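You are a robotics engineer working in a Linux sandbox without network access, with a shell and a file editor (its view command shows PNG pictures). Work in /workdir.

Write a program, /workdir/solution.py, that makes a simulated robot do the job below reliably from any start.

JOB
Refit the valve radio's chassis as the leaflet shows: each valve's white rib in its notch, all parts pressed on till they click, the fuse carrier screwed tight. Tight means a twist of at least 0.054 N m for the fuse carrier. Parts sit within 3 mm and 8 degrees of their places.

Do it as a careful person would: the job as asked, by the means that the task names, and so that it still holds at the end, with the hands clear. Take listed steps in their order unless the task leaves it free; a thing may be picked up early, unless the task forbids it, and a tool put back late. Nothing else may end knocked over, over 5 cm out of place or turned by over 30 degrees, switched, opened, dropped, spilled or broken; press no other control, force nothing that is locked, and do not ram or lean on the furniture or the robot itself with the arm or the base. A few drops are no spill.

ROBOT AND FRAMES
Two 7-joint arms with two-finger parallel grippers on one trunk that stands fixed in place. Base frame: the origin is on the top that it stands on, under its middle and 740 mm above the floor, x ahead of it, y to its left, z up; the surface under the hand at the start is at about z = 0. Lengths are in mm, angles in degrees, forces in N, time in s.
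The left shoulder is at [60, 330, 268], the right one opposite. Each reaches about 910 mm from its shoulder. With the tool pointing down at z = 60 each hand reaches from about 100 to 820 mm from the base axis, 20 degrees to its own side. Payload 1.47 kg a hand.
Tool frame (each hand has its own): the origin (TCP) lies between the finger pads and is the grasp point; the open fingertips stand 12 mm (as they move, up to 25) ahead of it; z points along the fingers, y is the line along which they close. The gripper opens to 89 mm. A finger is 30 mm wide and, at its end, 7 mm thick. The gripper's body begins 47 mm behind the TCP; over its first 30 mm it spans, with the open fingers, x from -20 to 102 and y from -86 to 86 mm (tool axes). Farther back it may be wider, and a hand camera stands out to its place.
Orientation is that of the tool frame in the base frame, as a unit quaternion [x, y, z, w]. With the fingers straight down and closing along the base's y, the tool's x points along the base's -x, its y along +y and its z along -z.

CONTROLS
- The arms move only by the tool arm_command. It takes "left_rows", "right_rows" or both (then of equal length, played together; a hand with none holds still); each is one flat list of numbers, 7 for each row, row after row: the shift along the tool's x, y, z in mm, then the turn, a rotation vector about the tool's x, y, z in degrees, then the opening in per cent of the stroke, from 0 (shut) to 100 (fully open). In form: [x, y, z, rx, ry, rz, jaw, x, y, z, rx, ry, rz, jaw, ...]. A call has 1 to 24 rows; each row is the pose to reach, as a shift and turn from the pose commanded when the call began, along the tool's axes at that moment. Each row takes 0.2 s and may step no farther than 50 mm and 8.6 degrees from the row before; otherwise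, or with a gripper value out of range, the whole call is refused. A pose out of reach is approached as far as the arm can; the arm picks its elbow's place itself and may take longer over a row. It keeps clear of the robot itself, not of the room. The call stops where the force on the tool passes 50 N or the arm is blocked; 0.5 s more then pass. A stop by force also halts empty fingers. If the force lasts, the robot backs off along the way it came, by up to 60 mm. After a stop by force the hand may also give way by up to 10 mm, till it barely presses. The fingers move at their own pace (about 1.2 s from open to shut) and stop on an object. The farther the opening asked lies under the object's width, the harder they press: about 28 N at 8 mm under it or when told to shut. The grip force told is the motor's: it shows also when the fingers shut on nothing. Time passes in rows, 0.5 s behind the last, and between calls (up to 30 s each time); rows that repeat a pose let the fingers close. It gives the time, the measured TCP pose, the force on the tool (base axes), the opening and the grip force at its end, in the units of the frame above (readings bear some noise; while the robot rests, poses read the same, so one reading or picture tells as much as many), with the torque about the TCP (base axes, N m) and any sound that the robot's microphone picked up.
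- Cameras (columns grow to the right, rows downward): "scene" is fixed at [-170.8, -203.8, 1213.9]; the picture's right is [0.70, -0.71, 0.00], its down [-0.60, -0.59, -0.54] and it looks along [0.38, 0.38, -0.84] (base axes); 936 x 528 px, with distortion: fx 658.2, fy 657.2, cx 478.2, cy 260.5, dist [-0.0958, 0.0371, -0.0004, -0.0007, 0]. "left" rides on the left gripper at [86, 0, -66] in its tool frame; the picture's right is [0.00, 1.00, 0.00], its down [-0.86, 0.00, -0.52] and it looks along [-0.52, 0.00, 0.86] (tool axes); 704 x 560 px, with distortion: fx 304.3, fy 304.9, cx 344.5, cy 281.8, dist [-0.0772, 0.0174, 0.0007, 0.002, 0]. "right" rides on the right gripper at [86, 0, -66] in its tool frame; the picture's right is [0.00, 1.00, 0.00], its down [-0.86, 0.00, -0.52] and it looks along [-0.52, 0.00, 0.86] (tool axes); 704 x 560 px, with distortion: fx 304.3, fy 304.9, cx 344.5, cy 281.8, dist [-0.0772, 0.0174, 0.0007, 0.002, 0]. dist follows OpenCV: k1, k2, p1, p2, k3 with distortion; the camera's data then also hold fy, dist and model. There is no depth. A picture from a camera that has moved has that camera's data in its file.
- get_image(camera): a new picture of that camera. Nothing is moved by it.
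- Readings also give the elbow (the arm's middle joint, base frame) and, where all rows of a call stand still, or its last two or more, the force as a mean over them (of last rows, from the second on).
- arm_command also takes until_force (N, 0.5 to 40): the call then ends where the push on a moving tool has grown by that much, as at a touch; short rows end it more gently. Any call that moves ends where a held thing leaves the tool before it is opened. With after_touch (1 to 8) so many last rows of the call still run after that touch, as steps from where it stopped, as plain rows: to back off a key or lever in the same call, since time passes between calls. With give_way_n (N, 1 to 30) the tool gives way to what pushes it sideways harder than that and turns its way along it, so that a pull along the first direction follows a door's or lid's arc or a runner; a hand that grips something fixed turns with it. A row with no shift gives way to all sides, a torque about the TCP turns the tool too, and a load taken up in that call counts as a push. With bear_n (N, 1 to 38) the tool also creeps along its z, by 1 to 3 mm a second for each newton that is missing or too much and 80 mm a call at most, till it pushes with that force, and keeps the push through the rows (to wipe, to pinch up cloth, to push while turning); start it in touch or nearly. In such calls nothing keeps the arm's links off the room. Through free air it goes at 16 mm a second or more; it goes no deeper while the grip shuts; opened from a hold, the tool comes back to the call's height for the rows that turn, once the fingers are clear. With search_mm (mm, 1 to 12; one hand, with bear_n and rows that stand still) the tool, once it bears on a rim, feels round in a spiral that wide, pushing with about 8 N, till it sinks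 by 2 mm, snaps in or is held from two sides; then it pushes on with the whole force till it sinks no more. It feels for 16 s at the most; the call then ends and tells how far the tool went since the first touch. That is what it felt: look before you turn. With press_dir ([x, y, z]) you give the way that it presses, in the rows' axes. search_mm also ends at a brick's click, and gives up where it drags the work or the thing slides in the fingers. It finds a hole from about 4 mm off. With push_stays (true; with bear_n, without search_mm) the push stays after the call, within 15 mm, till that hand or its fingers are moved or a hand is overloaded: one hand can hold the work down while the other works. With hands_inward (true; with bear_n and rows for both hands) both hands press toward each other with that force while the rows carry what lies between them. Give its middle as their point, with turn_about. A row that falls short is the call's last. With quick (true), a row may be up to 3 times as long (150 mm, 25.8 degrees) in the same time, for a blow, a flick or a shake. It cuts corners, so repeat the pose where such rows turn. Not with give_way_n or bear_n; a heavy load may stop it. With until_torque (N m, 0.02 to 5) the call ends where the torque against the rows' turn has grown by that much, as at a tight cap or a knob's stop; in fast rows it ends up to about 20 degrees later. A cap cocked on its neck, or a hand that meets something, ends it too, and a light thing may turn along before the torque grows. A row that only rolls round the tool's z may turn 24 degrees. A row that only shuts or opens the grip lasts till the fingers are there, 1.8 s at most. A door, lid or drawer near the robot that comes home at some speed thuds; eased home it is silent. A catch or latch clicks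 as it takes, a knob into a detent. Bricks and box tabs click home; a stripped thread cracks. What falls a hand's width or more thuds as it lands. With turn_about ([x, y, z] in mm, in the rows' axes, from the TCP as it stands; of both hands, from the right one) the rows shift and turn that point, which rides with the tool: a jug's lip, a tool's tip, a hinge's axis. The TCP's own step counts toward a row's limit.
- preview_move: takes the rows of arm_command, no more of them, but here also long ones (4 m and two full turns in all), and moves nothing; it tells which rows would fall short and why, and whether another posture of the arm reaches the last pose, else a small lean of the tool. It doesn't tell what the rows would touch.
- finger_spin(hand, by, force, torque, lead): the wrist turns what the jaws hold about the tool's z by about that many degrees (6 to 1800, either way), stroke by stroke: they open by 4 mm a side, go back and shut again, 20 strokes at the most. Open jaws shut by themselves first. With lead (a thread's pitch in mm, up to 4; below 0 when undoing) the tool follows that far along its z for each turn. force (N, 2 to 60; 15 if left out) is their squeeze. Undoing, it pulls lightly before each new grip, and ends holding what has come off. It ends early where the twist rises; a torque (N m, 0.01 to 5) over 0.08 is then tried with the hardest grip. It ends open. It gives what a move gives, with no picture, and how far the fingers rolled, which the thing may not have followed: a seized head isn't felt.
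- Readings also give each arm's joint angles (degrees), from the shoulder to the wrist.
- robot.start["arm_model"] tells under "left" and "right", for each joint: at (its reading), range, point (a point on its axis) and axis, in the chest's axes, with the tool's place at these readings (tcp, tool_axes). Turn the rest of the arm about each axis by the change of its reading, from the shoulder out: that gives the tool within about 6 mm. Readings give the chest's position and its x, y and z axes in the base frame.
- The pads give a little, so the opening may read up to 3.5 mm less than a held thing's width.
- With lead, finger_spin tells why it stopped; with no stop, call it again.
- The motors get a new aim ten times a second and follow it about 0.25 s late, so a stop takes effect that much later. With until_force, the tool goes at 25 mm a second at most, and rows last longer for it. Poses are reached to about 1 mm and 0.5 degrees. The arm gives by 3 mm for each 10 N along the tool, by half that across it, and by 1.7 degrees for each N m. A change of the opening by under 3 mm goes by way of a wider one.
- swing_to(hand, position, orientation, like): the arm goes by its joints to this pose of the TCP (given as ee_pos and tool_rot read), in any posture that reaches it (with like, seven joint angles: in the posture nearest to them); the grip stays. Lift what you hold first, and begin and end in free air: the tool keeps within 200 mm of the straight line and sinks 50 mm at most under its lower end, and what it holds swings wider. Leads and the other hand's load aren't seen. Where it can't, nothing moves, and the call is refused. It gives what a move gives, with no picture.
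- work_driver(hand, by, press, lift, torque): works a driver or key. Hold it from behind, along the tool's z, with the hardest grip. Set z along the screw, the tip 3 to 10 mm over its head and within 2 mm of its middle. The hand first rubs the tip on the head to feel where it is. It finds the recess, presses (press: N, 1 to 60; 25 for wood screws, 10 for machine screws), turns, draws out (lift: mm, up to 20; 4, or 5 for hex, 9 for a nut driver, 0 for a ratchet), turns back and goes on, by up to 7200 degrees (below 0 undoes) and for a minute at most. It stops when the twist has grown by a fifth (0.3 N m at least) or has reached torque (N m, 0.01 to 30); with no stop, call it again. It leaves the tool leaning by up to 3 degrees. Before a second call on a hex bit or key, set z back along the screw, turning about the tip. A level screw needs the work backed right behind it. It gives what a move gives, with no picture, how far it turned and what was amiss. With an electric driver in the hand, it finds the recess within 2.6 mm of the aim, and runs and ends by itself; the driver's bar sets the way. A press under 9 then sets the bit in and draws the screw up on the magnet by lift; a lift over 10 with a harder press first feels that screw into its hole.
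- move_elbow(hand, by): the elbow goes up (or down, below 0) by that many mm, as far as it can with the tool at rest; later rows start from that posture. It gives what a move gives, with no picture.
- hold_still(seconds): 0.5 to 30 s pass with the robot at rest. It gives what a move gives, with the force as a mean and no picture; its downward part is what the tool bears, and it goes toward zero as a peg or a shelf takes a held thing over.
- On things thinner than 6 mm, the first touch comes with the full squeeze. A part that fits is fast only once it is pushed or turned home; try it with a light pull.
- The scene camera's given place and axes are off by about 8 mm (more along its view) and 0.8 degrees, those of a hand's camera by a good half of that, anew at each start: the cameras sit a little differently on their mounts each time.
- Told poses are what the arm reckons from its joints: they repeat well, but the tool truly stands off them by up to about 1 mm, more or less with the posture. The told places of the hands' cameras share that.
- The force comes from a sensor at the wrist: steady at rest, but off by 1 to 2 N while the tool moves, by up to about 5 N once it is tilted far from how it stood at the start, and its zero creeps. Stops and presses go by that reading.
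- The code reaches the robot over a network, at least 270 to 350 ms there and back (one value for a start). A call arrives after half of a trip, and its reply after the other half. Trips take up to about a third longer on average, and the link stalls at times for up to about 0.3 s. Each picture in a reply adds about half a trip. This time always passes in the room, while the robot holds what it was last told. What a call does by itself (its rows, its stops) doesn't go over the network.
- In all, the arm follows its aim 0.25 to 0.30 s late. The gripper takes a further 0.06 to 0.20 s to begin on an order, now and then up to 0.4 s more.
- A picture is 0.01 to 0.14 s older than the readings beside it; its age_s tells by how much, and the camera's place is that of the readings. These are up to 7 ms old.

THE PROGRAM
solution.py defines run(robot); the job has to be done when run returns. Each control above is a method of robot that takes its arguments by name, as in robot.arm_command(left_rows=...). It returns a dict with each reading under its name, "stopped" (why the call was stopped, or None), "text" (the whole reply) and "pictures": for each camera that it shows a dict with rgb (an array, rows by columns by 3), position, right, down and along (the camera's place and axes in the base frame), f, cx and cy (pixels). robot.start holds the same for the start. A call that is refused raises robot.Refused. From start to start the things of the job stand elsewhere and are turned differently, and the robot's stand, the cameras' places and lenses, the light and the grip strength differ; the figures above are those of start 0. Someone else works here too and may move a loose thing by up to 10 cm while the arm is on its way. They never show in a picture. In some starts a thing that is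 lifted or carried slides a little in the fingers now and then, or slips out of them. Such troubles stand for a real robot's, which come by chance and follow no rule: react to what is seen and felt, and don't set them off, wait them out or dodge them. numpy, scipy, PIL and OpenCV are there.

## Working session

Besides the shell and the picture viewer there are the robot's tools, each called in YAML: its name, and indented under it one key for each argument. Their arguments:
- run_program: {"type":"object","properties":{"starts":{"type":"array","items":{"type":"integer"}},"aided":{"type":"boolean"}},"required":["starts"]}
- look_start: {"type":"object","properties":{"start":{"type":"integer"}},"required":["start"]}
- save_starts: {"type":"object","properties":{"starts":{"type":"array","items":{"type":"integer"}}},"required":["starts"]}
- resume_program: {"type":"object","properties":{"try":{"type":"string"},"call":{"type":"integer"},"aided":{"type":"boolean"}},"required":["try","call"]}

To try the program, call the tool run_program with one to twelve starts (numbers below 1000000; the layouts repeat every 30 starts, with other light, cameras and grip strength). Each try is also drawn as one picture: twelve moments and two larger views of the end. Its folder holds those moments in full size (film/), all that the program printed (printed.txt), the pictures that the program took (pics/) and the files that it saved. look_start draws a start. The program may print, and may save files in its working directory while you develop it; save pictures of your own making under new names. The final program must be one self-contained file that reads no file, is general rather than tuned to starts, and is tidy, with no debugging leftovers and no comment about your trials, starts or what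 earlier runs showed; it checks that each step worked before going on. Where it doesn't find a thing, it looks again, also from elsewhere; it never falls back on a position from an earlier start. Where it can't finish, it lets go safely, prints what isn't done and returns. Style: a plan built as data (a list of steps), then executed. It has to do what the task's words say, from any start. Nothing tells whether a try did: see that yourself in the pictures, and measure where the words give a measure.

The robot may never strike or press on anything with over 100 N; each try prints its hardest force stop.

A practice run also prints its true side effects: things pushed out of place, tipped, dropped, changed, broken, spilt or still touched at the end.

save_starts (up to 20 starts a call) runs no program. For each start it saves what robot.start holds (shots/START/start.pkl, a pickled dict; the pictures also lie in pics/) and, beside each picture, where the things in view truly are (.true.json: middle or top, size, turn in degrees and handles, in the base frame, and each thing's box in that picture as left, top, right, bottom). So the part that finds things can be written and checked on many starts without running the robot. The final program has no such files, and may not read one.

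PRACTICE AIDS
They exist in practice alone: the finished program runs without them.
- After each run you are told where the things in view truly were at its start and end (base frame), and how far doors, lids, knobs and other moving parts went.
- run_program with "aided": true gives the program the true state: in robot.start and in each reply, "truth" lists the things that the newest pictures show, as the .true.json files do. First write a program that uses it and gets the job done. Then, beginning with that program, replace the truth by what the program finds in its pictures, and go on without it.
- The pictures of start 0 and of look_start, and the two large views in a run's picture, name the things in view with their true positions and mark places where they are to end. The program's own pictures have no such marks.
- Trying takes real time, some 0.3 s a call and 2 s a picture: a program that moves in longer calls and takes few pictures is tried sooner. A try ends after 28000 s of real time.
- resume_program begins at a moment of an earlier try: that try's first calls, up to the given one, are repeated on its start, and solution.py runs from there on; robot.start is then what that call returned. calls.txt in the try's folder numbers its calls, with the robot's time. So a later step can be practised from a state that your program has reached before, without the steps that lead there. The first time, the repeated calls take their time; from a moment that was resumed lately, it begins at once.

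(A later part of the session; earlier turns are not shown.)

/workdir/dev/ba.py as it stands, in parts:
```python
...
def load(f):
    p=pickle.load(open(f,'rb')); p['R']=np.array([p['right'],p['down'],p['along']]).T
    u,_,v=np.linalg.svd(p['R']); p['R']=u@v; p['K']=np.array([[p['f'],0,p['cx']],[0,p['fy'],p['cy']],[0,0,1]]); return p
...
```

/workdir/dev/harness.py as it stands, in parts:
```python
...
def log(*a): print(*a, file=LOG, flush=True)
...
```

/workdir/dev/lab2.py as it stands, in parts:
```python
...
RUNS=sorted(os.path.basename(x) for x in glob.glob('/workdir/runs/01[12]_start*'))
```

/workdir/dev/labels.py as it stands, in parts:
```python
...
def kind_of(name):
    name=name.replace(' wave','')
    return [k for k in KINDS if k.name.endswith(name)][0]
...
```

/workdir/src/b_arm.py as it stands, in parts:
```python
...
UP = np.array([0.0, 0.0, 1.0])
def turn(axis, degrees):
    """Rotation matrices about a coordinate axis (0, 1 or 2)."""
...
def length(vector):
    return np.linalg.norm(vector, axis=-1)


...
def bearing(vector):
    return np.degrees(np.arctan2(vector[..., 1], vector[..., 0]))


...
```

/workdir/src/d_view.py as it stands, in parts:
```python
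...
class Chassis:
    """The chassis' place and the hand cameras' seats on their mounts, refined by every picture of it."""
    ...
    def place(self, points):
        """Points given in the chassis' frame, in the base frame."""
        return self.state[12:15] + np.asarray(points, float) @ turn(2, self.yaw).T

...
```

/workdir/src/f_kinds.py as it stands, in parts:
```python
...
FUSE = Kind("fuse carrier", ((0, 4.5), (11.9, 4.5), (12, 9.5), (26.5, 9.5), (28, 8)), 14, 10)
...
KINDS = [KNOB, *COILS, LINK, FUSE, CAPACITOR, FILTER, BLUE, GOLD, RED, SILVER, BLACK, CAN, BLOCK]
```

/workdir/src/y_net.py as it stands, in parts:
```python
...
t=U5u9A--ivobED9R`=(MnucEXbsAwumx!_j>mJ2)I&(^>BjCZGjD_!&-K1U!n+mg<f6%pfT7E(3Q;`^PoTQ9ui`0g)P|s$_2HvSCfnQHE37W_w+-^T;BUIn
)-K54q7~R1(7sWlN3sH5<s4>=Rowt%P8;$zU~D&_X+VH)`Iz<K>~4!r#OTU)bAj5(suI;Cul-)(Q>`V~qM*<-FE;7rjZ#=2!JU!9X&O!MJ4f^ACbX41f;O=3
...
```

```bash
cd /workdir; cat > dev/fits.py <<'E'
import glob,re,sys,numpy as np,collections
pat=sys.argv[1]; show=sys.argv[2:] ; S=collections.defaultdict(collections.Counter)
num=lambda s:np.array([float(x) for x in s.split()])
for f in sorted(glob.glob(f'runs/{pat}/log.txt')):
    T=open(f).read().split('== ')
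    for b in T:
        if not b.startswith('fit'): continue
        m=re.match(r'fit (.*?) \[.*tcp z ([\d.]+)',b); name,z=m[1],float(m[2]); seq=[]; F0=None; p0=None; first=None
        for l in b.split('\n')[1:]:
            a=re.match(r'\s*(\d+) (arm_c|finge) . [\d.]+ (\{.*?\})? ?\[(.*?)\] F \[(.*?)\]',l)
            if l.startswith('TROUBLE'): seq.append('FAIL'); break
            if not a: continue
            p,F=num(a[4]),num(a[5]); o=a[3] or ''
            if not o and not seq: F0,p0,first=F,p,a[1]; continue
            if not o and 'heard' not in l: continue
            k='S' if 'search' in o else 'P' if 'bear' in o else 'T' if 'until' in o else 'spin' if 'torque' in o else 'm'
            seq.append('%s(%.1f,%.1f,%.1f|%.0f,%.0f,%.0f)%s'%(k,*(p-p0)[:2],p[2]-z,*(F-F0),'*' if 'snap' in l else '')+('pop' if 'pop' in l else ''))
        S[name.split()[-1] if 'filter' not in name else 'filter'][''.join(s[0]+('*' if '*' in s else '') for s in seq)]+=1
        if any(s in name for s in show) and not (len(seq)==1 and '*' in seq[0]): print(f.split('/')[1][4:],first,name.split()[0],*seq)
for k,v in S.items(): print(k,dict(v))
E
python3 dev/fits.py '012_*' capac link filter valve; cat /tmp/train3.log | tail -3
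```

```text
start100 300 white T(0.8,-0.6,8.3|-0,-0,1) S(-1.0,-0.5,1.2|0,-1,1)*
start100 319 orange T(-0.6,0.7,10.3|1,4,-0) S(-0.9,4.0,1.4|0,-0,1)*
start100 338 orange T(-0.6,-0.5,10.4|-0,-0,0) S(-1.4,0.4,3.6|0,-0,1) P(-1.2,0.5,3.5|-3,-1,6) P(-1.1,0.5,2.5|-4,-1,10) FAIL
start100 364 orange T(-0.4,1.8,11.2|0,4,-0) S(-0.6,2.7,2.5|0,0,1)*
start100 383 square T(0.3,-0.4,2.2|-0,0,0) P(0.3,-0.4,0.6|-3,2,7)*
start100 402 square T(-0.3,-0.2,5.2|-1,0,1) S(0.3,2.5,0.6|0,-0,1)*
start100 421 blue T(0.2,0.5,9.3|1,1,1) S(1.0,1.8,0.9|0,-0,1)*
start100 441 gold T(-0.3,0.1,8.5|1,2,1) S(0.3,1.5,0.4|1,-1,1)*
start100 461 red T(0.5,0.1,9.1|-0,1,1) S(0.6,2.0,0.3|-0,0,1)*
start100 481 silver T(-0.8,0.8,9.7|0,1,1) S(-1.5,2.8,0.6|0,-1,0)*
start100 501 black T(0.0,0.1,8.9|-0,1,1) S(-0.3,1.8,-0.8|-2,-1,2)*
start101 237 white T(0.1,-0.1,7.7|-0,0,1) S(-3.3,0.2,0.9|-0,-2,0)*
start101 259 orange T(0.0,-0.3,11.4|-0,0,1) S(-3.8,1.4,4.1|0,0,1) P(-3.6,1.2,3.7|-1,2,6) P(-3.7,1.3,2.1|-2,3,10) FAIL
start101 285 orange T(-0.4,-0.5,11.9|-1,-0,1) S(-2.1,-1.0,5.9|-0,-0,1) P(-1.9,-1.2,5.5|-3,2,9) P(-1.8,-1.3,5.0|-3,3,11) FAIL
start101 311 orange T(0.3,-0.4,17.7|-0,0,1) S(-3.4,1.3,10.5|0,0,1) P(-3.3,1.2,10.1|-3,3,8) P(-3.3,0.8,9.6|-4,4,12) FAIL
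start101 337 orange T(0.0,-1.1,10.3|-0,1,1) S(-0.2,0.9,4.1|1,1,0) P(-0.1,0.8,4.0|0,3,8) P(0.0,0.8,3.8|-1,4,10) FAIL
start101 364 orange T(-0.8,0.3,11.9|0,0,1) S(-3.4,-1.4,5.0|0,-0,1) P(-3.3,-1.6,4.5|-3,2,9) P(-3.1,-1.7,3.8|-4,3,12) FAIL
start101 390 orange T(0.6,0.3,11.2|-1,0,1) S(-2.5,0.1,4.3|-0,-0,1) P(-2.4,-0.1,4.0|-3,2,9) P(-2.5,-0.2,3.1|-3,3,11) FAIL
start101 416 orange T(0.5,-0.9,12.6|-1,-0,1) S(0.0,-1.4,7.0|0,0,1) P(0.2,-1.6,6.6|-2,1,7) P(0.1,-1.7,5.7|-3,3,11) FAIL
start101 442 orange T(-0.4,1.1,9.2|2,2,0) S(0.5,1.2,-1.0|-0,0,1)*
start101 461 orange T(-0.2,-0.4,9.5|-0,0,1) S(-1.0,1.3,4.0|0,-0,0) P(-0.7,1.0,3.4|-2,2,8) P(-0.6,0.9,3.0|-4,2,11) FAIL
start101 487 orange T(-0.5,0.1,10.1|-1,0,1) S(-2.7,0.8,3.7|-0,-0,1) P(-2.5,0.7,3.3|-3,2,8) P(-2.3,0.7,2.8|-4,3,12) FAIL
start101 512 orange T(0.1,-0.1,10.9|-1,-0,1) S(-2.5,-0.3,4.4|1,-0,1) P(-2.4,-0.3,4.0|-2,2,8) P(-2.3,-0.2,3.1|-3,2,11) FAIL
start101 538 orange T(0.6,-0.2,11.2|-0,0,1) S(-2.7,0.2,4.7|1,-0,1) P(-2.4,0.3,4.0|-2,2,8) P(-2.1,-0.2,3.3|-4,3,12) FAIL
start101 564 orange T(0.4,0.7,16.8|3,-3,-9) S(0.7,-0.6,14.1|0,-2,-6)*
start101 583 square T(0.2,0.7,4.9|-0,0,1) S(-2.8,0.2,-0.3|0,0,1)*
start101 644 gold T(0.5,-0.2,8.6|-0,-0,-1) S(-2.0,0.2,-0.7|0,-1,1)* m(-2.0,0.2,-0.7|-0,-0,-0)pop
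start101 663 red T(-0.7,-0.7,8.0|-0,-0,1) S(-2.0,-1.7,-0.3|0,-0,1)*
start101 684 silver T(-0.6,1.3,7.8|-1,0,1) S(-2.1,1.9,-0.5|0,-0,1)*
start101 704 black T(-0.3,-1.5,7.3|0,-0,1) S(5.1,-2.8,-1.3|-0,1,1) P(5.1,-3.3,-1.5|-2,4,9) P(5.1,-3.7,-1.4|-3,3,10) FAIL
start102 216 white T(0.0,-0.2,7.4|-0,1,1) S(3.8,-0.6,7.4|-0,0,0) P(4.2,-1.0,7.1|-2,2,9) P(4.8,-1.3,6.9|-3,2,11) FAIL
start102 242 white T(-0.4,-0.2,7.4|-1,-0,2) S(-1.0,1.0,0.5|0,-0,1)*
start102 261 orange T(0.4,0.4,7.1|1,0,-3) S(0.8,1.3,1.0|-2,0,-0)*
start102 281 orange T(0.6,-0.9,5.8|1,0,-3) S(0.0,-2.3,0.5|-0,0,1)*
start102 300 square T(-0.5,0.7,5.9|0,-0,1) S(-0.4,-0.9,0.9|1,-1,1)*
start102 319 square T(0.8,-0.6,5.4|0,0,1) S(0.3,1.3,0.5|0,-0,1)*
start102 339 blue T(0.3,-0.1,8.2|1,1,1) S(1.3,0.6,-0.3|0,1,1)*
start102 359 gold T(0.6,0.1,6.8|1,1,-0) S(1.1,0.6,-0.1|0,0,0)*
start102 378 red T(1.6,-0.4,8.3|0,2,1) S(1.4,0.9,0.1|1,0,1)*
start90 577 white T(-0.3,0.3,8.9|-0,-0,0) S(-0.8,-1.4,2.0|-0,0,0)*
start90 600 orange T(-1.8,0.3,8.8|0,0,-1) S(-1.5,1.8,1.1|0,-0,-0)*
start90 619 orange T(-1.0,0.7,10.4|-1,2,0) S(-1.4,2.4,1.5|-1,0,1)*
start90 638 square T(-0.2,-0.5,5.5|-0,0,1) S(-1.6,-0.2,0.3|0,0,1)*
start90 657 square T(0.5,-0.2,5.7|-0,0,1) S(-0.8,0.3,0.9|0,0,0)*
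start90 676 blue T(0.8,-0.1,10.3|-0,-0,1) S(-3.4,-1.0,0.5|1,-0,1)*
start90 695 gold T(0.1,0.1,9.7|-0,-1,0) S(-0.5,-1.7,1.0|1,0,0)*
start90 714 red T(0.5,0.2,10.6|-0,-0,1) S(-3.5,-2.0,0.8|-0,0,1)*
start90 733 silver T(-0.5,0.7,10.9|0,0,0) S(1.5,-2.6,1.2|0,0,1)*
start90 752 black T(-0.1,-0.5,8.4|0,0,-0) S(-0.2,-2.7,0.6|0,-4,2)*
start91 245 white T(1.7,-0.9,6.7|-0,0,1) S(1.2,0.8,0.3|0,-0,0)*
start91 264 orange T(0.2,0.9,9.8|1,0,-0) S(0.7,1.8,1.0|-0,0,0) P(0.5,1.8,0.1|-3,2,7)*
start91 284 orange T(0.0,1.1,9.4|0,2,0) S(-1.0,1.8,1.0|1,1,0) P(-1.1,1.6,0.1|-2,3,8)*
start91 304 square T(-0.7,-0.6,4.0|0,-0,1) P(0.2,-1.2,3.8|-1,1,7) P(0.6,-1.4,3.8|-1,-1,11) FAIL
start91 330 square T(-0.4,-0.8,3.9|0,0,1) P(0.0,-0.9,3.7|-1,1,7) P(1.2,-0.1,-0.9|-1,6,13)*
start91 350 square T(-0.2,-0.4,4.4|0,0,1) S(1.6,2.1,-0.1|0,-0,1)*
start91 407 silver T(0.6,-0.8,9.1|0,0,1) S(3.1,3.4,-0.6|1,-0,1)*
start92 266 white T(-1.5,0.2,6.9|0,0,1) S(2.5,0.5,7.2|-1,1,2) P(2.5,-0.3,6.9|-4,2,9) P(2.5,-0.8,6.8|-5,1,11) FAIL
start92 292 white T(0.8,0.4,8.2|-0,0,1) S(-1.2,2.4,1.1|0,-0,1)*
start92 312 orange T(0.6,1.3,9.7|2,4,-0) S(0.9,2.8,3.5|0,-1,1) P(1.1,2.7,3.4|-3,1,8) P(1.2,2.6,3.3|-5,2,12) FAIL
start92 339 orange T(1.0,0.2,6.9|3,1,-3) S(0.5,1.3,0.5|1,0,0)*
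start92 358 orange T(-0.6,0.4,12.0|0,0,1) S(0.5,2.9,4.8|1,0,1) P(0.5,2.7,4.1|-2,2,8) P(0.8,2.6,3.7|-4,3,12) FAIL
start92 386 orange T(1.7,-1.9,9.8|2,0,-0) S(1.1,-1.8,4.3|1,0,1) P(1.4,-1.9,4.3|-3,3,9) P(1.7,-2.0,3.7|-4,3,11) FAIL
start92 413 orange T(0.5,-0.5,11.7|-0,0,1) S(2.9,4.4,4.4|1,0,1) P(3.1,4.3,4.3|-3,2,9) P(3.2,4.4,3.5|-4,3,12) FAIL
start92 441 orange T(0.5,-0.4,6.0|3,-2,-3) S(0.9,0.1,0.0|0,-1,-0)*
start92 461 square T(0.5,-0.1,4.6|-0,0,1) S(1.2,-1.4,-0.2|1,0,1)*
start92 480 square T(-1.2,-0.3,5.0|0,-0,1) S(2.9,1.8,0.3|0,-0,1)*
start92 499 blue T(-0.4,0.0,9.7|0,0,1) S(3.6,2.5,0.0|1,-0,1)*
start92 519 gold T(-0.4,-0.4,9.7|0,-1,0) S(2.5,-4.7,10.0|0,1,7) P(2.6,-5.2,10.0|1,1,8) P(2.6,-5.2,9.9|-1,2,14) FAIL
start92 547 gold T(0.1,0.5,8.7|0,0,0) S(1.5,1.7,-0.1|1,-0,1)*
start92 566 red T(0.4,-0.6,10.1|-0,0,1) S(2.0,3.8,0.0|1,0,1)*
start92 586 silver T(0.8,-0.2,10.0|-0,0,1) S(3.5,1.9,0.2|0,-1,1)*
start92 605 black T(0.3,-0.4,9.8|-0,-0,1) S(2.8,-0.2,9.0|-2,-1,8) P(3.5,-1.1,8.8|-2,-2,8) P(3.6,-1.6,8.6|-2,-3,12) FAIL
start92 647 black T(-1.2,0.4,9.8|0,0,1) S(-0.1,1.4,8.6|-1,0,9) P(0.0,1.5,8.6|-0,1,8) P(0.8,2.2,8.5|0,2,12) FAIL
start92 674 black T(0.3,0.5,7.4|-1,1,1) S(0.8,0.1,0.4|-0,1,1)*
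start93 None white FAIL
start93 277 white T(0.3,-0.6,9.1|0,0,1) S(-1.9,1.2,2.3|1,-1,1)*
start93 296 orange T(-0.1,0.3,11.6|-0,1,1) S(-0.9,1.6,5.5|0,0,1) P(-0.7,1.4,5.4|-2,3,8) P(-0.7,1.5,4.9|-4,4,12) FAIL
start93 324 orange T(-2.0,0.0,10.4|-2,0,1) S(-3.5,-0.7,1.0|-0,0,1)*
start93 344 orange T(-1.6,-0.1,11.2|-3,-0,1) S(-1.1,1.1,1.9|-1,0,0)*
start93 363 square T(-0.8,0.8,5.7|-0,1,1) S(0.0,2.3,0.8|0,-0,1)*
start93 382 square T(0.3,-1.0,5.0|0,-0,1) S(0.3,1.6,0.1|-0,-1,1)*
start93 421 gold T(-0.4,0.3,8.4|-0,1,1) S(-0.9,1.4,0.4|0,-0,0)*
start93 440 red T(-0.6,0.3,7.7|-1,0,-0) S(-0.8,0.8,0.7|-0,-0,0)*
start93 459 silver T(-0.4,-0.1,9.8|1,0,1) S(1.4,1.0,0.9|0,-0,1)*
start93 478 black T(0.9,0.4,8.3|0,0,0) S(0.3,2.3,0.5|0,-0,1)*
start94 88 square T(-0.8,0.8,5.5|-0,0,2) S(1.8,-0.2,0.6|0,0,1)*
start94 110 blue T(2.1,0.2,11.5|2,0,1) S(3.4,0.3,3.4|1,-0,1)*
start94 149 red T(0.7,-0.3,8.6|0,-2,1) S(0.5,-1.5,0.5|1,0,0)*
start94 169 silver T(0.7,-0.1,10.2|1,1,1) S(3.8,-0.3,0.4|0,0,2)*
start94 188 black T(0.6,-0.3,10.3|0,0,0) S(0.9,-1.8,0.4|1,-0,0)*
start95 287 white T(0.6,-0.4,8.5|-0,0,0) S(-1.4,-2.6,1.1|0,1,1)*
start95 306 orange T(0.2,-0.1,10.8|-1,0,1) S(-1.3,0.3,5.3|0,0,1) P(-1.1,0.4,4.5|-3,2,8) P(-1.1,0.3,4.3|-5,3,13) FAIL
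start95 333 orange T(-1.0,-0.4,11.2|-1,0,0) S(-2.1,-0.7,4.8|-0,0,1) P(-2.0,-0.7,4.4|-3,2,8) P(-1.6,-0.9,3.6|-5,4,12) FAIL
start95 360 orange T(-1.0,-0.6,11.6|-0,0,0) S(-2.3,-0.6,4.9|-0,0,0) P(-1.9,-0.8,4.5|-3,2,8) P(-1.2,-0.9,4.2|-4,2,12) FAIL
start95 388 orange T(-0.3,0.0,11.6|-1,-0,1) S(-2.2,0.2,5.7|1,-0,1) P(-2.0,-0.1,5.1|-3,2,8) P(-1.9,-0.1,4.8|-4,3,12) FAIL
start95 414 orange T(-0.9,0.0,15.7|-2,-1,-0) S(0.0,0.8,6.5|-0,0,0)*
start95 433 orange T(-0.6,-1.1,10.6|-1,0,0) S(-2.0,-1.0,4.9|0,-0,1) P(-2.0,-1.1,4.0|-3,2,8) P(-2.0,-1.1,3.6|-4,4,13) FAIL
start95 460 orange FAIL
start95 484 orange T(0.6,-0.4,11.4|-0,-0,0) S(-1.5,-0.9,4.2|0,-0,1) P(-1.3,-1.1,3.7|-3,2,8) P(-1.0,-1.3,3.6|-4,4,12) FAIL
start95 512 orange T(0.3,-0.7,15.3|0,0,0) S(-0.7,-0.7,9.5|-0,-0,1) P(-0.5,-0.7,8.7|-3,2,8) P(-0.4,-0.8,7.7|-3,1,10) FAIL
start95 540 orange T(0.0,-0.1,11.5|-0,0,2) S(-1.7,-0.2,5.0|-0,0,1) P(-1.6,-0.1,4.5|-3,2,8) P(-1.5,-0.2,4.1|-4,4,13) FAIL
start95 567 orange T(0.3,-0.5,12.3|-0,0,1) S(-3.3,-1.6,5.3|0,-0,1) P(-3.2,-1.6,4.5|-2,2,8) P(-3.0,-1.5,2.4|-3,3,10) FAIL
start95 595 orange T(-0.8,0.1,11.4|-0,-0,1) S(-2.1,-0.1,5.7|1,-0,1) P(-2.3,-0.2,4.7|-2,2,8) P(-2.2,-0.3,4.3|-4,3,13) FAIL
start95 623 orange T(0.5,0.3,11.0|-1,-1,-0) S(-1.1,-0.9,5.0|0,-0,-0) P(-1.0,-1.0,4.1|-2,2,8) P(-0.9,-1.2,3.6|-4,3,12) FAIL
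start95 651 square T(0.3,-0.3,5.5|0,-0,1) S(-2.6,1.1,0.4|0,-0,1)*
start95 670 square T(-0.3,-0.8,4.9|0,0,1) S(-2.3,0.1,0.0|0,-0,0)*
start95 708 gold T(0.0,0.0,12.2|-0,-0,1) S(-1.6,0.3,3.6|0,0,1)*
start95 727 red T(-1.4,-1.2,7.3|-3,1,-1) S(-1.6,-0.9,0.4|-0,-0,0)*
start95 747 silver T(-0.2,-0.7,9.3|-0,0,1) S(-2.0,-0.5,0.3|-0,1,1)*
start96 277 orange T(0.3,0.1,9.1|0,1,-0) S(-0.2,0.9,0.5|0,0,0)*
start96 296 orange T(-0.8,-0.2,9.8|-0,-0,-0) S(-0.7,-0.6,1.3|-0,0,0)*
start96 333 square T(-0.4,1.2,4.9|1,-0,-0) S(0.6,1.5,0.1|0,-0,1)*
start96 372 gold T(-0.7,-0.8,8.1|-1,-0,0) S(-1.5,-1.6,0.1|-0,-1,1)*
start96 391 red T(-1.0,-1.1,6.9|-2,-1,-1) S(-1.1,-1.3,0.3|-0,0,1)*
start99 233 white T(0.0,-0.4,8.7|0,0,2) S(-1.8,3.8,1.6|0,-1,1)*
start99 253 orange T(0.7,0.0,6.4|1,2,-4) S(0.6,0.0,1.3|0,-0,0)*
start99 272 orange T(0.1,-0.3,10.1|-0,-2,1) S(-0.3,-2.5,4.6|-0,0,0) P(-0.3,-2.3,4.6|-2,-4,9) P(-0.2,-2.2,4.2|-4,-6,12) FAIL
start99 298 orange T(0.9,0.0,5.8|1,1,-3) S(0.9,0.1,1.1|-0,-1,0)*
start99 317 square T(1.0,0.4,5.0|0,0,1) S(-1.5,-1.3,0.0|1,0,1)*
start99 336 square T(0.7,1.1,5.4|0,0,1) S(-0.4,0.6,0.4|0,0,1)*
start99 376 gold T(0.2,1.4,10.4|0,-0,-0) S(-1.2,3.5,0.3|1,-0,0)*
start99 396 red T(0.0,1.4,7.7|-2,2,-0) S(-0.5,1.6,0.9|-0,0,1)*
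start99 415 silver T(-0.7,0.3,8.9|-1,0,0) S(-1.5,1.7,0.1|-0,0,0)*
start99 435 black T(0.6,-0.3,10.6|-0,-0,1) S(-0.6,-4.6,1.2|0,2,2) P(-0.7,-5.8,1.1|-2,3,8) P(-0.7,-5.8,1.0|-3,3,12) FAIL
knob {'TS*': 25, 'T*': 4, 'TSPP*': 1}
coil {'TS*': 18, 'T*': 2}
carrier {'TSss': 7, 'TSssssF': 1, 'Tsss': 1, 'Tss': 1}
link {'TS*': 9, 'TSPPF': 2, 'F': 1, 'T*': 1}
capacitor {'TS*': 17, 'TSPPF': 29, 'TSP*': 2, 'F': 1}
filter {'TP*': 1, 'TS*': 17, 'T*': 3, 'TPPF': 1, 'TPP*': 1}
valve {'TS*': 37, 'T*': 16, 'TS*m': 1, 'TSPPF': 5}
can {'TPP': 10, 'TS*': 14, 'T*': 2, 'TP*': 1, 'TSPP': 7, 'TSP*': 1}
1000 157 loss 0.6829 h 0.167 miss 0.409 fp 0.286 rib miss 0.996 fp 0.020
1250 196 loss 0.6863 h 0.166 miss 0.399 fp 0.296 rib miss 0.979 fp 0.073
1500 232 loss 0.6030 h 0.163 miss 0.376 fp 0.255 rib miss 0.962 fp 0.064
```

```bash
cd /workdir/dev; cat > t22.py <<'E'
from lab2 import *
def recs(run):
    f=open(f'/workdir/runs/{run}/rec.pkl','rb'); R=[]
    while True:
        try: R.append(pickle.load(f))
        except (EOFError,pickle.UnpicklingError): break
    return R
def near(r,k,p):
    c=[t for t in r['truth'] if 'chassis' not in t['name'] and kind_of(t['name']) is k and length(np.array(t['centre'])-p)<12]
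    return np.array(c[0]['centre'],float) if c else None
print(recs('012_start95')[40]['truth'][:2])
for run in RUNS[2:]:
    R=recs(run); M=pickle.load(open(f'/workdir/runs/{run}/moves.pkl','rb')); out=[]
    for i in range(1,len(R)-1):
        r,nx=R[i],R[i+1]
        if r['phase']=='fit' and r['held'] and nx['phase']=='fit' and not nx['held']:
            k=KINDS[r['held'][0]]; C=Chassis(); C.state=r['state']; seat=C.place(nx['fitted'][-1][1]); mid=r['held'][1]+r['held'][2][:,2]*k.height/2
            a=near(r,k,mid); b=near(nx,k,seat+UP*k.height/2); mv=[m for m in M if m[0]==r['call']+1]
            if a is None or b is None or not mv or k is FUSE: continue
            a2=a+mv[0][4][0]-r['tcp'][0]; Y=turn(2,bearing(r['tcp'][1][:,1])-90)
            out.append((k.name[:6],r['hand'][0],bearing(Y[:,0]),np.degrees(np.arccos(-r['tcp'][1][2,2].clip(-1,1))),(a2-b)[:2],((a2-b)@Y)[:2],(a-mid)[:2],(b-seat)[:2],((a-mid)@Y)[:2]))
    print(run,R[-1]['state'][:12].round(1))
    for o in out[:9]: print('   %6s %s yaw %4.0f p %2.0f'%o[:4],'miss base',o[4].round(1),'tool',o[5].round(1),' held t-e',o[6].round(1),'seat t-e',o[7].round(1))
E
OMP_NUM_THREADS=1 python3 t22.py
```

```text
[{'name': 'radio chassis', 'centre': [264.0, 145.0, 48.0], 'size': [350.0, 215.0, 95.0], 'yaw': -91.0, 'tilt': 0, 'foot_top_z': [0.0, 95.0]}, {'name': 'red valve', 'centre': [96.0, 238.0, 38.0], 'size': [29.0, 30.0, 76.0], 'yaw': 134.0, 'tilt': 0, 'foot_top_z': [0.0, 76.0]}]
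012_start100 [-1.3  1.6  4.  -0.2  0.3  0.8  2.7 -0.3  5.7  0.2  0.3 -0.4]
   green  l yaw  156 p 15 miss base [-0.4 -2.3] tool [-0.6  2.3]  held t-e [-0.8 -0. ] seat t-e [0.1 1. ]
   white  l yaw   81 p  0 miss base [ 0.9 -0.1] tool [ 0.  -0.9]  held t-e [0.4 0.5] seat t-e [-0.6  1.6]
   orange l yaw   36 p 15 miss base [ 0.  -2.1] tool [-1.2 -1.7]  held t-e [-0.9 -0. ] seat t-e [-0.6  2.4]
   orange l yaw   51 p 15 miss base [ 0.1 -3.2] tool [-2.4 -2.1]  held t-e [-0.  -0.6] seat t-e [-0.4  2.2]
   square l yaw   81 p  0 miss base [-0.4  1.1] tool [1.  0.6]  held t-e [0.6 1.4] seat t-e [0.1 1.5]
   square l yaw  -99 p  0 miss base [-1.1 -2. ] tool [ 2.1 -0.8]  held t-e [-0.5  0.1] seat t-e [-0.6  2. ]
   blue v l yaw -174 p  0 miss base [-1.1 -1.1] tool [1.2 1. ]  held t-e [-0.9  0.5] seat t-e [-0.9  1.7]
   gold v l yaw  171 p  0 miss base [-0.6 -1.8] tool [0.3 1.9]  held t-e [-0.1  0.2] seat t-e [-0.1  2.3]
   red va l yaw  111 p 15 miss base [-0.1 -1.8] tool [-1.6  0.7]  held t-e [ 1.  -0.4] seat t-e [-0.3  1.7]
012_start101 [ 1.3  3.3  5.  -0.3 -0.2  0.3 -6.3  1.7 10.7 -0.4  0.3  0.2]
   yellow l yaw  -90 p  0 miss base [3.1 0.9] tool [-0.9  3.1]  held t-e [ 0.  -0.2] seat t-e [-1.   0.1]
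   green  l yaw  150 p 15 miss base [ 3.9 -0.1] tool [-3.4 -1.8]  held t-e [ 1.5 -1. ] seat t-e [-1.2  0.2]
   white  l yaw -180 p  0 miss base [ 3.1 -0.2] tool [-3.1  0.2]  held t-e [ 1.  -0.4] seat t-e [-1.4  0.9]
   orange l yaw -150 p  0 miss base [-0.5 -1.1] tool [1.  0.7]  held t-e [-2.5 -1.5] seat t-e [-1.7 -0.7]
   square l yaw -179 p  0 miss base [2.  0.3] tool [-2.  -0.3]  held t-e [0.7 0.4] seat t-e [-1.4 -0.2]
   square r yaw  -89 p  0 miss base [ 0.1 -1.5] tool [1.5 0.1]  held t-e [0.3 0.7] seat t-e [-2.3 -0.2]
   blue v l yaw   60 p  0 miss base [ 0.  -1.6] tool [-1.4 -0.8]  held t-e [-2.  -3.3] seat t-e [-2.3  0.2]
   gold v l yaw   90 p  0 miss base [ 1.7 -0.2] tool [-0.2 -1.7]  held t-e [ 0.1 -1.5] seat t-e [-1.4 -0.8]
   red va l yaw   91 p 15 miss base [1.  1.9] tool [ 1.9 -1. ]  held t-e [-0.4 -0.2] seat t-e [-1.4 -0.7]
012_start102 [ 2.6 -0.1 -0.3 -0.2  0.  -0.2  4.4 -1.4 -4.2  0.  -0.2 -0. ]
   brown  l yaw -120 p  0 miss base [ 1.  -1.4] tool [0.7 1.6]  held t-e [ 0.1 -0.5] seat t-e [0.4 0.8]
   yellow l yaw  -45 p  0 miss base [ 1.1 -1. ] tool [1.5 0.1]  held t-e [ 1.9 -1.1] seat t-e [0.8 0.8]
   green  l yaw  -75 p  0 miss base [ 0.7 -1.4] tool [1.5 0.3]  held t-e [ 1.  -0.7] seat t-e [0.9 0.9]
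   white  l yaw -180 p  0 miss base [ 1.  -0.8] tool [-1.   0.8]  held t-e [ 1.8 -0. ] seat t-e [0.9 1. ]
   orange l yaw  -90 p  0 miss base [-0.5 -2.1] tool [ 2.1 -0.5]  held t-e [0.7 0.4] seat t-e [1.  2.1]
   orange l yaw -105 p  0 miss base [-0.2  1.8] tool [-1.7 -0.7]  held t-e [0.6 1.4] seat t-e [-0.   0.1]
   square l yaw  -90 p  0 miss base [0.8 1.4] tool [-1.4  0.8]  held t-e [0.7 2.9] seat t-e [0.1 1.1]
   square l yaw -180 p  0 miss base [-0.9 -1.1] tool [0.9 1.1]  held t-e [ 1.  -0.2] seat t-e [1.1 1.1]
   blue v l yaw   15 p  0 miss base [-2.  -0.8] tool [-2.1 -0.3]  held t-e [-1.2 -0.5] seat t-e [0.1 1.1]
012_start90 [ 3.7 -4.8 -4.1 -0.2  0.2  0.6  4.2  2.2 -4.8 -0.2  0.3  0.1]
   purple l yaw -105 p 45 miss base [ 1.5 -1.9] tool [1.5 1.9]  held t-e [ 0.2 -2.5] seat t-e [-0.2 -1. ]
   yellow l yaw  -74 p  0 miss base [ 3.3 -0.9] tool [1.8 2.9]  held t-e [ 2.1 -2.9] seat t-e [-0.9 -2. ]
   green  l yaw  -45 p  0 miss base [1.6 2.2] tool [-0.4  2.7]  held t-e [1.5 0.2] seat t-e [-0.5 -2. ]
   white  r yaw   91 p  0 miss base [1.  2.1] tool [ 2.1 -1. ]  held t-e [0.8 1.9] seat t-e [-0.2 -2.1]
   orange l yaw  -90 p  0 miss base [ 1.9 -2.6] tool [2.6 1.9]  held t-e [ 0.7 -3. ] seat t-e [-0.3 -0. ]
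   orange l yaw  -90 p  0 miss base [ 1.  -2.5] tool [2.5 1. ]  held t-e [ 0.7 -3.3] seat t-e [ 0.3 -1.1]
   square l yaw  -90 p  0 miss base [ 1.4 -0.2] tool [0.2 1.4]  held t-e [ 0.2 -2.1] seat t-e [-0.8 -1.6]
   square l yaw  -90 p  0 miss base [1.1 0. ] tool [0.  1.1]  held t-e [ 0.6 -1.7] seat t-e [-0.7 -1.6]
   blue v l yaw  -29 p  0 miss base [4.3 0.7] tool [3.4 2.7]  held t-e [ 2.3 -2. ] seat t-e [-1.2 -1.6]
012_start91 [ 1.   6.7 -2.1 -0.2  0.5 -0.5 -3.7  2.9 -6.5 -0.6  0.4  0.2]
   yellow l yaw  150 p 30 miss base [-2.   0.6] tool [2.  0.5]  held t-e [-1.4  1.1] seat t-e [1.1 0.8]
   green  l yaw   90 p  0 miss base [ 0.  -2.5] tool [-2.5 -0. ]  held t-e [ 0.1 -1.3] seat t-e [1.  0.8]
   white  l yaw    0 p 15 miss base [-0.9 -0.1] tool [-0.9 -0.1]  held t-e [0.7 1.1] seat t-e [0.6 1. ]
   orange l yaw   -0 p  0 miss base [ 0.6 -1.4] tool [ 0.6 -1.4]  held t-e [1.1 1. ] seat t-e [0.5 2.1]
   orange l yaw  150 p 15 miss base [ 1.2 -1.5] tool [-1.8  0.7]  held t-e [1.8 0.2] seat t-e [0.6 1.1]
   square l yaw  -90 p  0 miss base [-2.  -0.1] tool [ 0.1 -2. ]  held t-e [-0.3  0.8] seat t-e [1.5 1. ]
   square l yaw  -90 p  0 miss base [-1.  -1.8] tool [ 1.8 -1. ]  held t-e [ 0.4 -0.9] seat t-e [0.7 1. ]
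   blue v l yaw -180 p 30 miss base [-0.7 -1.2] tool [0.7 1.2]  held t-e [1.  0.4] seat t-e [0.8 1. ]
   gold v l yaw   15 p  0 miss base [0.  0.3] tool [0.1 0.3]  held t-e [-0.3  1. ] seat t-e [0.7 1. ]
012_start92 [-0.3 -3.5  5.4 -0.1 -0.1  0.3 -2.7  2.5 -0.   0.2  0.1 -0.1]
   green  l yaw  180 p 15 miss base [ 0.1 -0.9] tool [-0.1  0.9]  held t-e [1.8 0.3] seat t-e [1.8 1.4]
   white  l yaw  180 p  0 miss base [ 2.  -1.9] tool [-2.   1.9]  held t-e [3.4 0.6] seat t-e [0.9 1.6]
   orange l yaw -120 p  0 miss base [-0.9 -0.1] tool [ 0.5 -0.7]  held t-e [0.6 1.7] seat t-e [0.9 1.7]
   orange l yaw   75 p  0 miss base [-2.  0.] tool [-0.5  1.9]  held t-e [0.2 3.2] seat t-e [2.2 2.8]
   square l yaw   90 p  0 miss base [-0.9  2. ] tool [2.  0.9]  held t-e [0.1 3.7] seat t-e [1.1 1.7]
   square l yaw -180 p  0 miss base [-2.  -1.1] tool [2.  1.1]  held t-e [-0.3  0.7] seat t-e [1.2 1.7]
   blue v l yaw   15 p  0 miss base [-3.5 -1.6] tool [-3.8 -0.6]  held t-e [-2.2  0. ] seat t-e [1.3 1.7]
   gold v l yaw    0 p  0 miss base [-1.7 -1.1] tool [-1.7 -1.1]  held t-e [-0.9  0.6] seat t-e [1.3 1.7]
   red va l yaw   60 p 15 miss base [-2.3 -3.7] tool [-4.4  0.1]  held t-e [-1.5 -2.2] seat t-e [1.1 1.7]
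012_start93 [ 1.5  6.3 -0.7  0.3  0.1 -0.3  1.   2.9 -1.6 -0.2 -0.2  0.4]
   yellow l yaw -103 p  0 miss base [ 1.2 -2.5] tool [2.2 1.7]  held t-e [-0.2 -0.1] seat t-e [-0.7  0.9]
   green  l yaw -104 p 15 miss base [ 1.2 -0.2] tool [-0.1  1.2]  held t-e [-0.5  1.5] seat t-e [-0.7  0.9]
   white  l yaw -179 p  0 miss base [ 2.2 -1.1] tool [-2.2  1.2]  held t-e [1.6 0.6] seat t-e [0.3 1.8]
   orange l yaw   46 p  0 miss base [3.  0.9] tool [ 2.7 -1.5]  held t-e [1.3 2. ] seat t-e [-1.   0.9]
   orange l yaw   46 p  0 miss base [ 1.1 -1.1] tool [-0.  -1.6]  held t-e [1.1 1.6] seat t-e [0.7 2.9]
   square l yaw    1 p  0 miss base [-0.2 -2.8] tool [-0.3 -2.8]  held t-e [-1.3  0.2] seat t-e [-0.5  2.4]
   square l yaw    1 p  0 miss base [-0.2 -2. ] tool [-0.2 -2. ]  held t-e [-0.4  0.4] seat t-e [-0.4  2.4]
   blue v l yaw  -29 p 15 miss base [-0.  -1.1] tool [ 0.5 -1. ]  held t-e [-0.4  0.8] seat t-e [0.2 2.4]
   gold v l yaw   16 p 30 miss base [ 1.2 -1.8] tool [ 0.6 -2.1]  held t-e [-0.5  0.4] seat t-e [-1.   2.4]
012_start94 [ 1.6  0.5 -8.6  0.1 -0.5 -0.3  0.2  1.6 -4.1  0.1 -0.   0.4]
   square l yaw -178 p 15 miss base [1.  0.4] tool [-1.  -0.4]  held t-e [2.5 0.5] seat t-e [1.4 0.1]
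   square l yaw -178 p 15 miss base [-1.4  0.3] tool [ 1.4 -0.3]  held t-e [-0.4  0.6] seat t-e [1.1 0. ]
   blue v l yaw   47 p 30 miss base [-3.1 -0.3] tool [-2.3  2.1]  held t-e [-1.7 -1.4] seat t-e [ 0.3 -0.2]
   gold v l yaw   32 p 30 miss base [-0.7  0.4] tool [-0.4  0.7]  held t-e [ 0.3 -0.1] seat t-e [ 0.8 -0.2]
   red va l yaw   17 p  0 miss base [-0.9  1.5] tool [-0.4  1.7]  held t-e [0.5 0.8] seat t-e [ 1.2 -0.2]
   silver l yaw    2 p 15 miss base [-4.1  0.2] tool [-4.1  0.3]  held t-e [-2.3 -0.4] seat t-e [ 1.1 -0.5]
   black  l yaw   32 p  0 miss base [-1.   2.9] tool [0.7 3. ]  held t-e [1.  1.6] seat t-e [ 0.6 -0.5]
   screen l yaw   47 p  0 miss base [0. 3.] tool [2.2 2. ]  held t-e [1.9 2.7] seat t-e [ 0.6 -0.3]
   screen l yaw -118 p  0 miss base [-1.9  3.4] tool [-2.1 -3.3]  held t-e [1.1 2.1] seat t-e [ 1.4 -0.4]
012_start95 [ 1.1  3.6 -4.6  0.1  0.1  0.4  5.7 -1.   3.6 -0.  -0.1  0.1]
   green  l yaw  149 p 15 miss base [ 4.3 -0.9] tool [-4.1 -1.5]  held t-e [ 2.  -0.9] seat t-e [-1.4  0.1]
   white  l yaw   89 p  0 miss base [2.1 3. ] tool [ 3. -2.]  held t-e [0.4 2.6] seat t-e [-1.1 -0.1]
   orange l yaw -121 p  0 miss base [ 0.8 -0.6] tool [0.1 1. ]  held t-e [-0.3 -1. ] seat t-e [-0.7  0.8]
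   square l yaw  -91 p  0 miss base [ 3.1 -1. ] tool [0.9 3.1]  held t-e [ 0.4 -0.9] seat t-e [-2.1  0.5]
   square l yaw  -91 p  0 miss base [ 2.9 -0.2] tool [0.1 2.9]  held t-e [ 0.4 -0.4] seat t-e [-1.7  0.5]
   blue v l yaw   -1 p  0 miss base [0.9 0.8] tool [0.9 0.8]  held t-e [-1.7  0.2] seat t-e [-1.5  0.4]
   gold v l yaw   44 p  0 miss base [ 1.3 -0.6] tool [ 0.5 -1.3]  held t-e [-1.1 -1. ] seat t-e [-1.9  0.4]
   red va l yaw -121 p 30 miss base [1.8 0.9] tool [-1.7  1.1]  held t-e [-0.1 -0.1] seat t-e [-2.3  0.4]
   silver l yaw   -1 p  0 miss base [2.2 0.9] tool [2.2 0.9]  held t-e [-0.   0.3] seat t-e [-2.   0.6]
012_start96 [ 5.2  1.7 -0.3  0.3 -0.6  0.7 -4.7  5.2 -6.6 -0.2 -0.1  0.3]
   yellow l yaw  -15 p  0 miss base [0.5 0.5] tool [0.4 0.6]  held t-e [-0.4 -0.1] seat t-e [-0.4 -0.1]
   green  l yaw   -0 p  0 miss base [0.5 1.1] tool [0.5 1.1]  held t-e [-1.2 -0.1] seat t-e [-0.5 -0.1]
   white  r yaw  -90 p 15 miss base [-0.1 -1. ] tool [ 1.  -0.1]  held t-e [-0.1 -0.6] seat t-e [-0.3 -0.1]
   orange r yaw -120 p  0 miss base [-1.  -0.1] tool [ 0.6 -0.8]  held t-e [-0.6  0.4] seat t-e [-0.4 -0.1]
   orange r yaw -120 p  0 miss base [1.4 0.7] tool [-1.3  0.9]  held t-e [0.6 0.9] seat t-e [-0.3 -0. ]
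   square r yaw  -90 p 30 miss base [ 0.8 -1.2] tool [1.2 0.8]  held t-e [-0.3 -0.5] seat t-e [-0.4 -0. ]
   square r yaw  180 p 15 miss base [-0.2 -1.4] tool [0.2 1.4]  held t-e [-1.2  0.5] seat t-e [-0.3  0.1]
   blue v l yaw    0 p  0 miss base [0.  0.9] tool [0.  0.9]  held t-e [-0.5 -0.5] seat t-e [-0.3 -0.1]
   gold v l yaw   -0 p  0 miss base [1.3 1.6] tool [1.3 1.6]  held t-e [1.  0.2] seat t-e [-0.4 -0.2]
012_start97 [-1.2  5.5 -1.4  0.6  0.1  0.   1.8  3.4  9.  -0.   0.2 -0.4]
   screen r yaw -120 p 30 miss base [1.8 0.4] tool [-1.2  1.4]  held t-e [0.6 0.6] seat t-e [-0.1 -0.2]
   screen r yaw  180 p 15 miss base [ 0.8 -0.5] tool [-0.8  0.5]  held t-e [ 0.6 -0. ] seat t-e [-0.3 -0.1]
012_start99 [ 0.4  2.9 -6.9  0.  -0.  -0.4 -4.  -2.6  3.   0.2 -0.4 -0.1]
   green  l yaw   21 p  0 miss base [ 0.9 -2.3] tool [ 0.  -2.5]  held t-e [-0.9 -0.6] seat t-e [-1.4  1.1]
   white  l yaw  -84 p  0 miss base [ 2.  -4.1] tool [4.3 1.5]  held t-e [ 0.1 -2. ] seat t-e [-1.   1.1]
   orange r yaw   96 p  0 miss base [-0.5  0.1] tool [0.2 0.5]  held t-e [ 0.6 -0.5] seat t-e [-0.8  1.1]
   orange r yaw  -69 p  0 miss base [-0.9  0. ] tool [-0.3 -0.8]  held t-e [ 0.3 -0.6] seat t-e [-1.1  0.7]
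   square r yaw    6 p  0 miss base [1.8 1.2] tool [1.9 1. ]  held t-e [2.8 0.6] seat t-e [-0.6  1.3]
   square r yaw    6 p  0 miss base [-0.5 -1.1] tool [-0.6 -1. ]  held t-e [ 0.7 -0. ] seat t-e [-0.8  1.2]
   blue v l yaw  112 p  0 miss base [ 1. -1.] tool [-1.3 -0.6]  held t-e [-1.  -0.1] seat t-e [-1.4  0.7]
   gold v l yaw   96 p  0 miss base [ 1.8 -3.9] tool [-4.1 -1.4]  held t-e [-0.  -2.2] seat t-e [-1.2  0.7]
   red va l yaw   96 p  0 miss base [ 0.3 -1.6] tool [-1.6 -0.1]  held t-e [-0.5 -0.4] seat t-e [-0.9  0.7]
```

```bash
cd /workdir/dev; cat > t23.py <<'E'
from lab2 import *
def recs(run):
    f=open(f'/workdir/runs/{run}/rec.pkl','rb'); R=[]
    while True:
        try: R.append(pickle.load(f))
        except (EOFError,pickle.UnpicklingError): break
    return R
def near(r,k,p):
    c=[t for t in r['truth'] if 'chassis' not in t['name'] and kind_of(t['name']) is k and length(np.array(t['centre'])-p)<12 and t['tilt']<3]
    return np.array(c[0]['centre'],float) if c else None
if __name__=='__main__':
  for run in RUNS:
    R=recs(run); D={'pick':[],'fit':[],'vis':[],'seat':[]}
    for i,r in enumerate(R):
        if r['hand']!='left': continue
        Y=turn(2,bearing(r['tcp'][1][:,1])-90)
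        if r['held'] and r['phase'] in D:
            k=KINDS[r['held'][0]]; mid=r['held'][1]+r['held'][2][:,2]*k.height/2; a=near(r,k,mid)
            if a is not None: D[r['phase']].append((Y[:2,1],(a-mid)@Y[:,1]))
        if not r['held'] and r['phase']=='pick' and r['eye'][0][2]>185:
            for ki,f,A,tr,db,seen in r['loose']:
                k=KINDS[ki]; a=near(r,k,f+UP*k.height/2)
                if seen and a is not None and length((f-r['tcp'][0])[:2])<10 and A[2,2]>.9: D['vis'].append((Y[:2,:2],(a-f)[:2]))
        if not r['held'] and r['phase']=='fit':
            C=Chassis(); C.state=r['state']; k=KINDS[r['fitted'][-1][0]]; s=C.place(r['fitted'][-1][1]); a=near(r,k,s+UP*k.height/2)
            if a is not None: D['seat'].append((a-s)[:2])
    s=run+' '
    for key in('pick','fit'):
        if len(D[key])>4: A=np.array([d[0] for d in D[key]]); b=np.array([d[1] for d in D[key]]); x=np.linalg.lstsq(A,b,rcond=None)[0]; s+=f' kin@{key} {x.round(1)} rms {np.std(A@x-b):.2f}'
    if len(D['vis'])>4:
        A=np.concatenate([np.c_[np.eye(2),d[0]] for d in D['vis']]); b=np.concatenate([d[1] for d in D['vis']]); x=np.linalg.lstsq(A,b,rcond=None)[0]; s+=f' vis base {x[:2].round(1)} tool {x[2:].round(1)} rms {np.std(A@x-b):.2f} seat {np.mean(D["seat"],0).round(1)}'
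    print(s)
E
OMP_NUM_THREADS=1 python3 t23.py; tail -3 /tmp/train3.log
```

```text
011_start25  kin@pick [0. 0.] rms 0.37 kin@fit [0.1 0.2] rms 0.33 vis base [-0.7 -1.3] tool [-0.2  0.2] rms 0.51 seat [-0.9 -0.9]
011_start8  kin@pick [ 0.  -0.4] rms 0.50 kin@fit [-0.2 -0.7] rms 0.33 vis base [1.  0.6] tool [-0.2  0.6] rms 0.73 seat [0.1 0.1]
012_start100  kin@pick [0.1 0.5] rms 0.34 kin@fit [0.2 0.2] rms 0.44 vis base [0.5 1.8] tool [-0.5  0.2] rms 0.73 seat [-0.6  1.7]
012_start101  kin@pick [-0.1 -0. ] rms 0.27 kin@fit [-0.1 -0.3] rms 0.37 vis base [-2.4 -1.3] tool [-1.  -0.3] rms 0.61 seat [-1.5 -0.1]
012_start102  kin@pick [0.5 0.1] rms 0.33 kin@fit [ 0.6 -0. ] rms 0.37 vis base [1.2 1.5] tool [0.1 0.2] rms 0.55 seat [0.4 1.1]
012_start90  kin@pick [0.4 0. ] rms 0.77 kin@fit [ 0.6 -0.4] rms 0.44 vis base [-0.2 -2.6] tool [-0.1 -0.4] rms 0.85 seat [-0.9 -1.7]
012_start91  kin@pick [0.1 0.4] rms 0.46 kin@fit [0.  0.7] rms 0.31 vis base [1.5 1. ] tool [-0.3  0.2] rms 0.55 seat [0.7 1.1]
012_start92  kin@pick [0.1 0.4] rms 0.22 kin@fit [0.1 0.3] rms 0.40 vis base [2.3 1.9] tool [-0.4  0.1] rms 0.59 seat [1.3 1.8]
012_start93  kin@pick [-0.2  0.5] rms 0.41 kin@fit [0.1 0.5] rms 0.48 vis base [-0.8  1.6] tool [-0.2  0.1] rms 0.70 seat [-0.5  1.9]
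012_start94  kin@pick [0.2 0.3] rms 0.33 kin@fit [-0.2 -0. ] rms 0.43 vis base [ 2.5 -1. ] tool [0.1 0.3] rms 0.53 seat [ 1.1 -0.3]
012_start95  kin@pick [-0.  -0.1] rms 0.29 kin@fit [0.1 0.1] rms 0.31 vis base [-1.7 -0.3] tool [0. 0.] rms 0.57 seat [-1.8  0.3]
012_start96  kin@pick [-0.3 -0.2] rms 0.26 kin@fit [-0.2 -0.3] rms 0.30 vis base [-0.5 -1.6] tool [-0.3  0.5] rms 0.67 seat [-0.4 -0.3]
012_start97 
012_start99  kin@pick [-0.3 -0.4] rms 0.46 kin@fit [-0.5 -0. ] rms 0.34 vis base [-1.7  0.9] tool [-0.5 -0.3] rms 0.73 seat [-1.1  0.9]
1500 232 loss 0.6030 h 0.163 miss 0.376 fp 0.255 rib miss 0.962 fp 0.064
1750 273 loss 0.6136 h 0.164 miss 0.365 fp 0.266 rib miss 0.930 fp 0.121
2000 318 loss 0.6757 h 0.162 miss 0.389 fp 0.274 rib miss 0.919 fp 0.161
```

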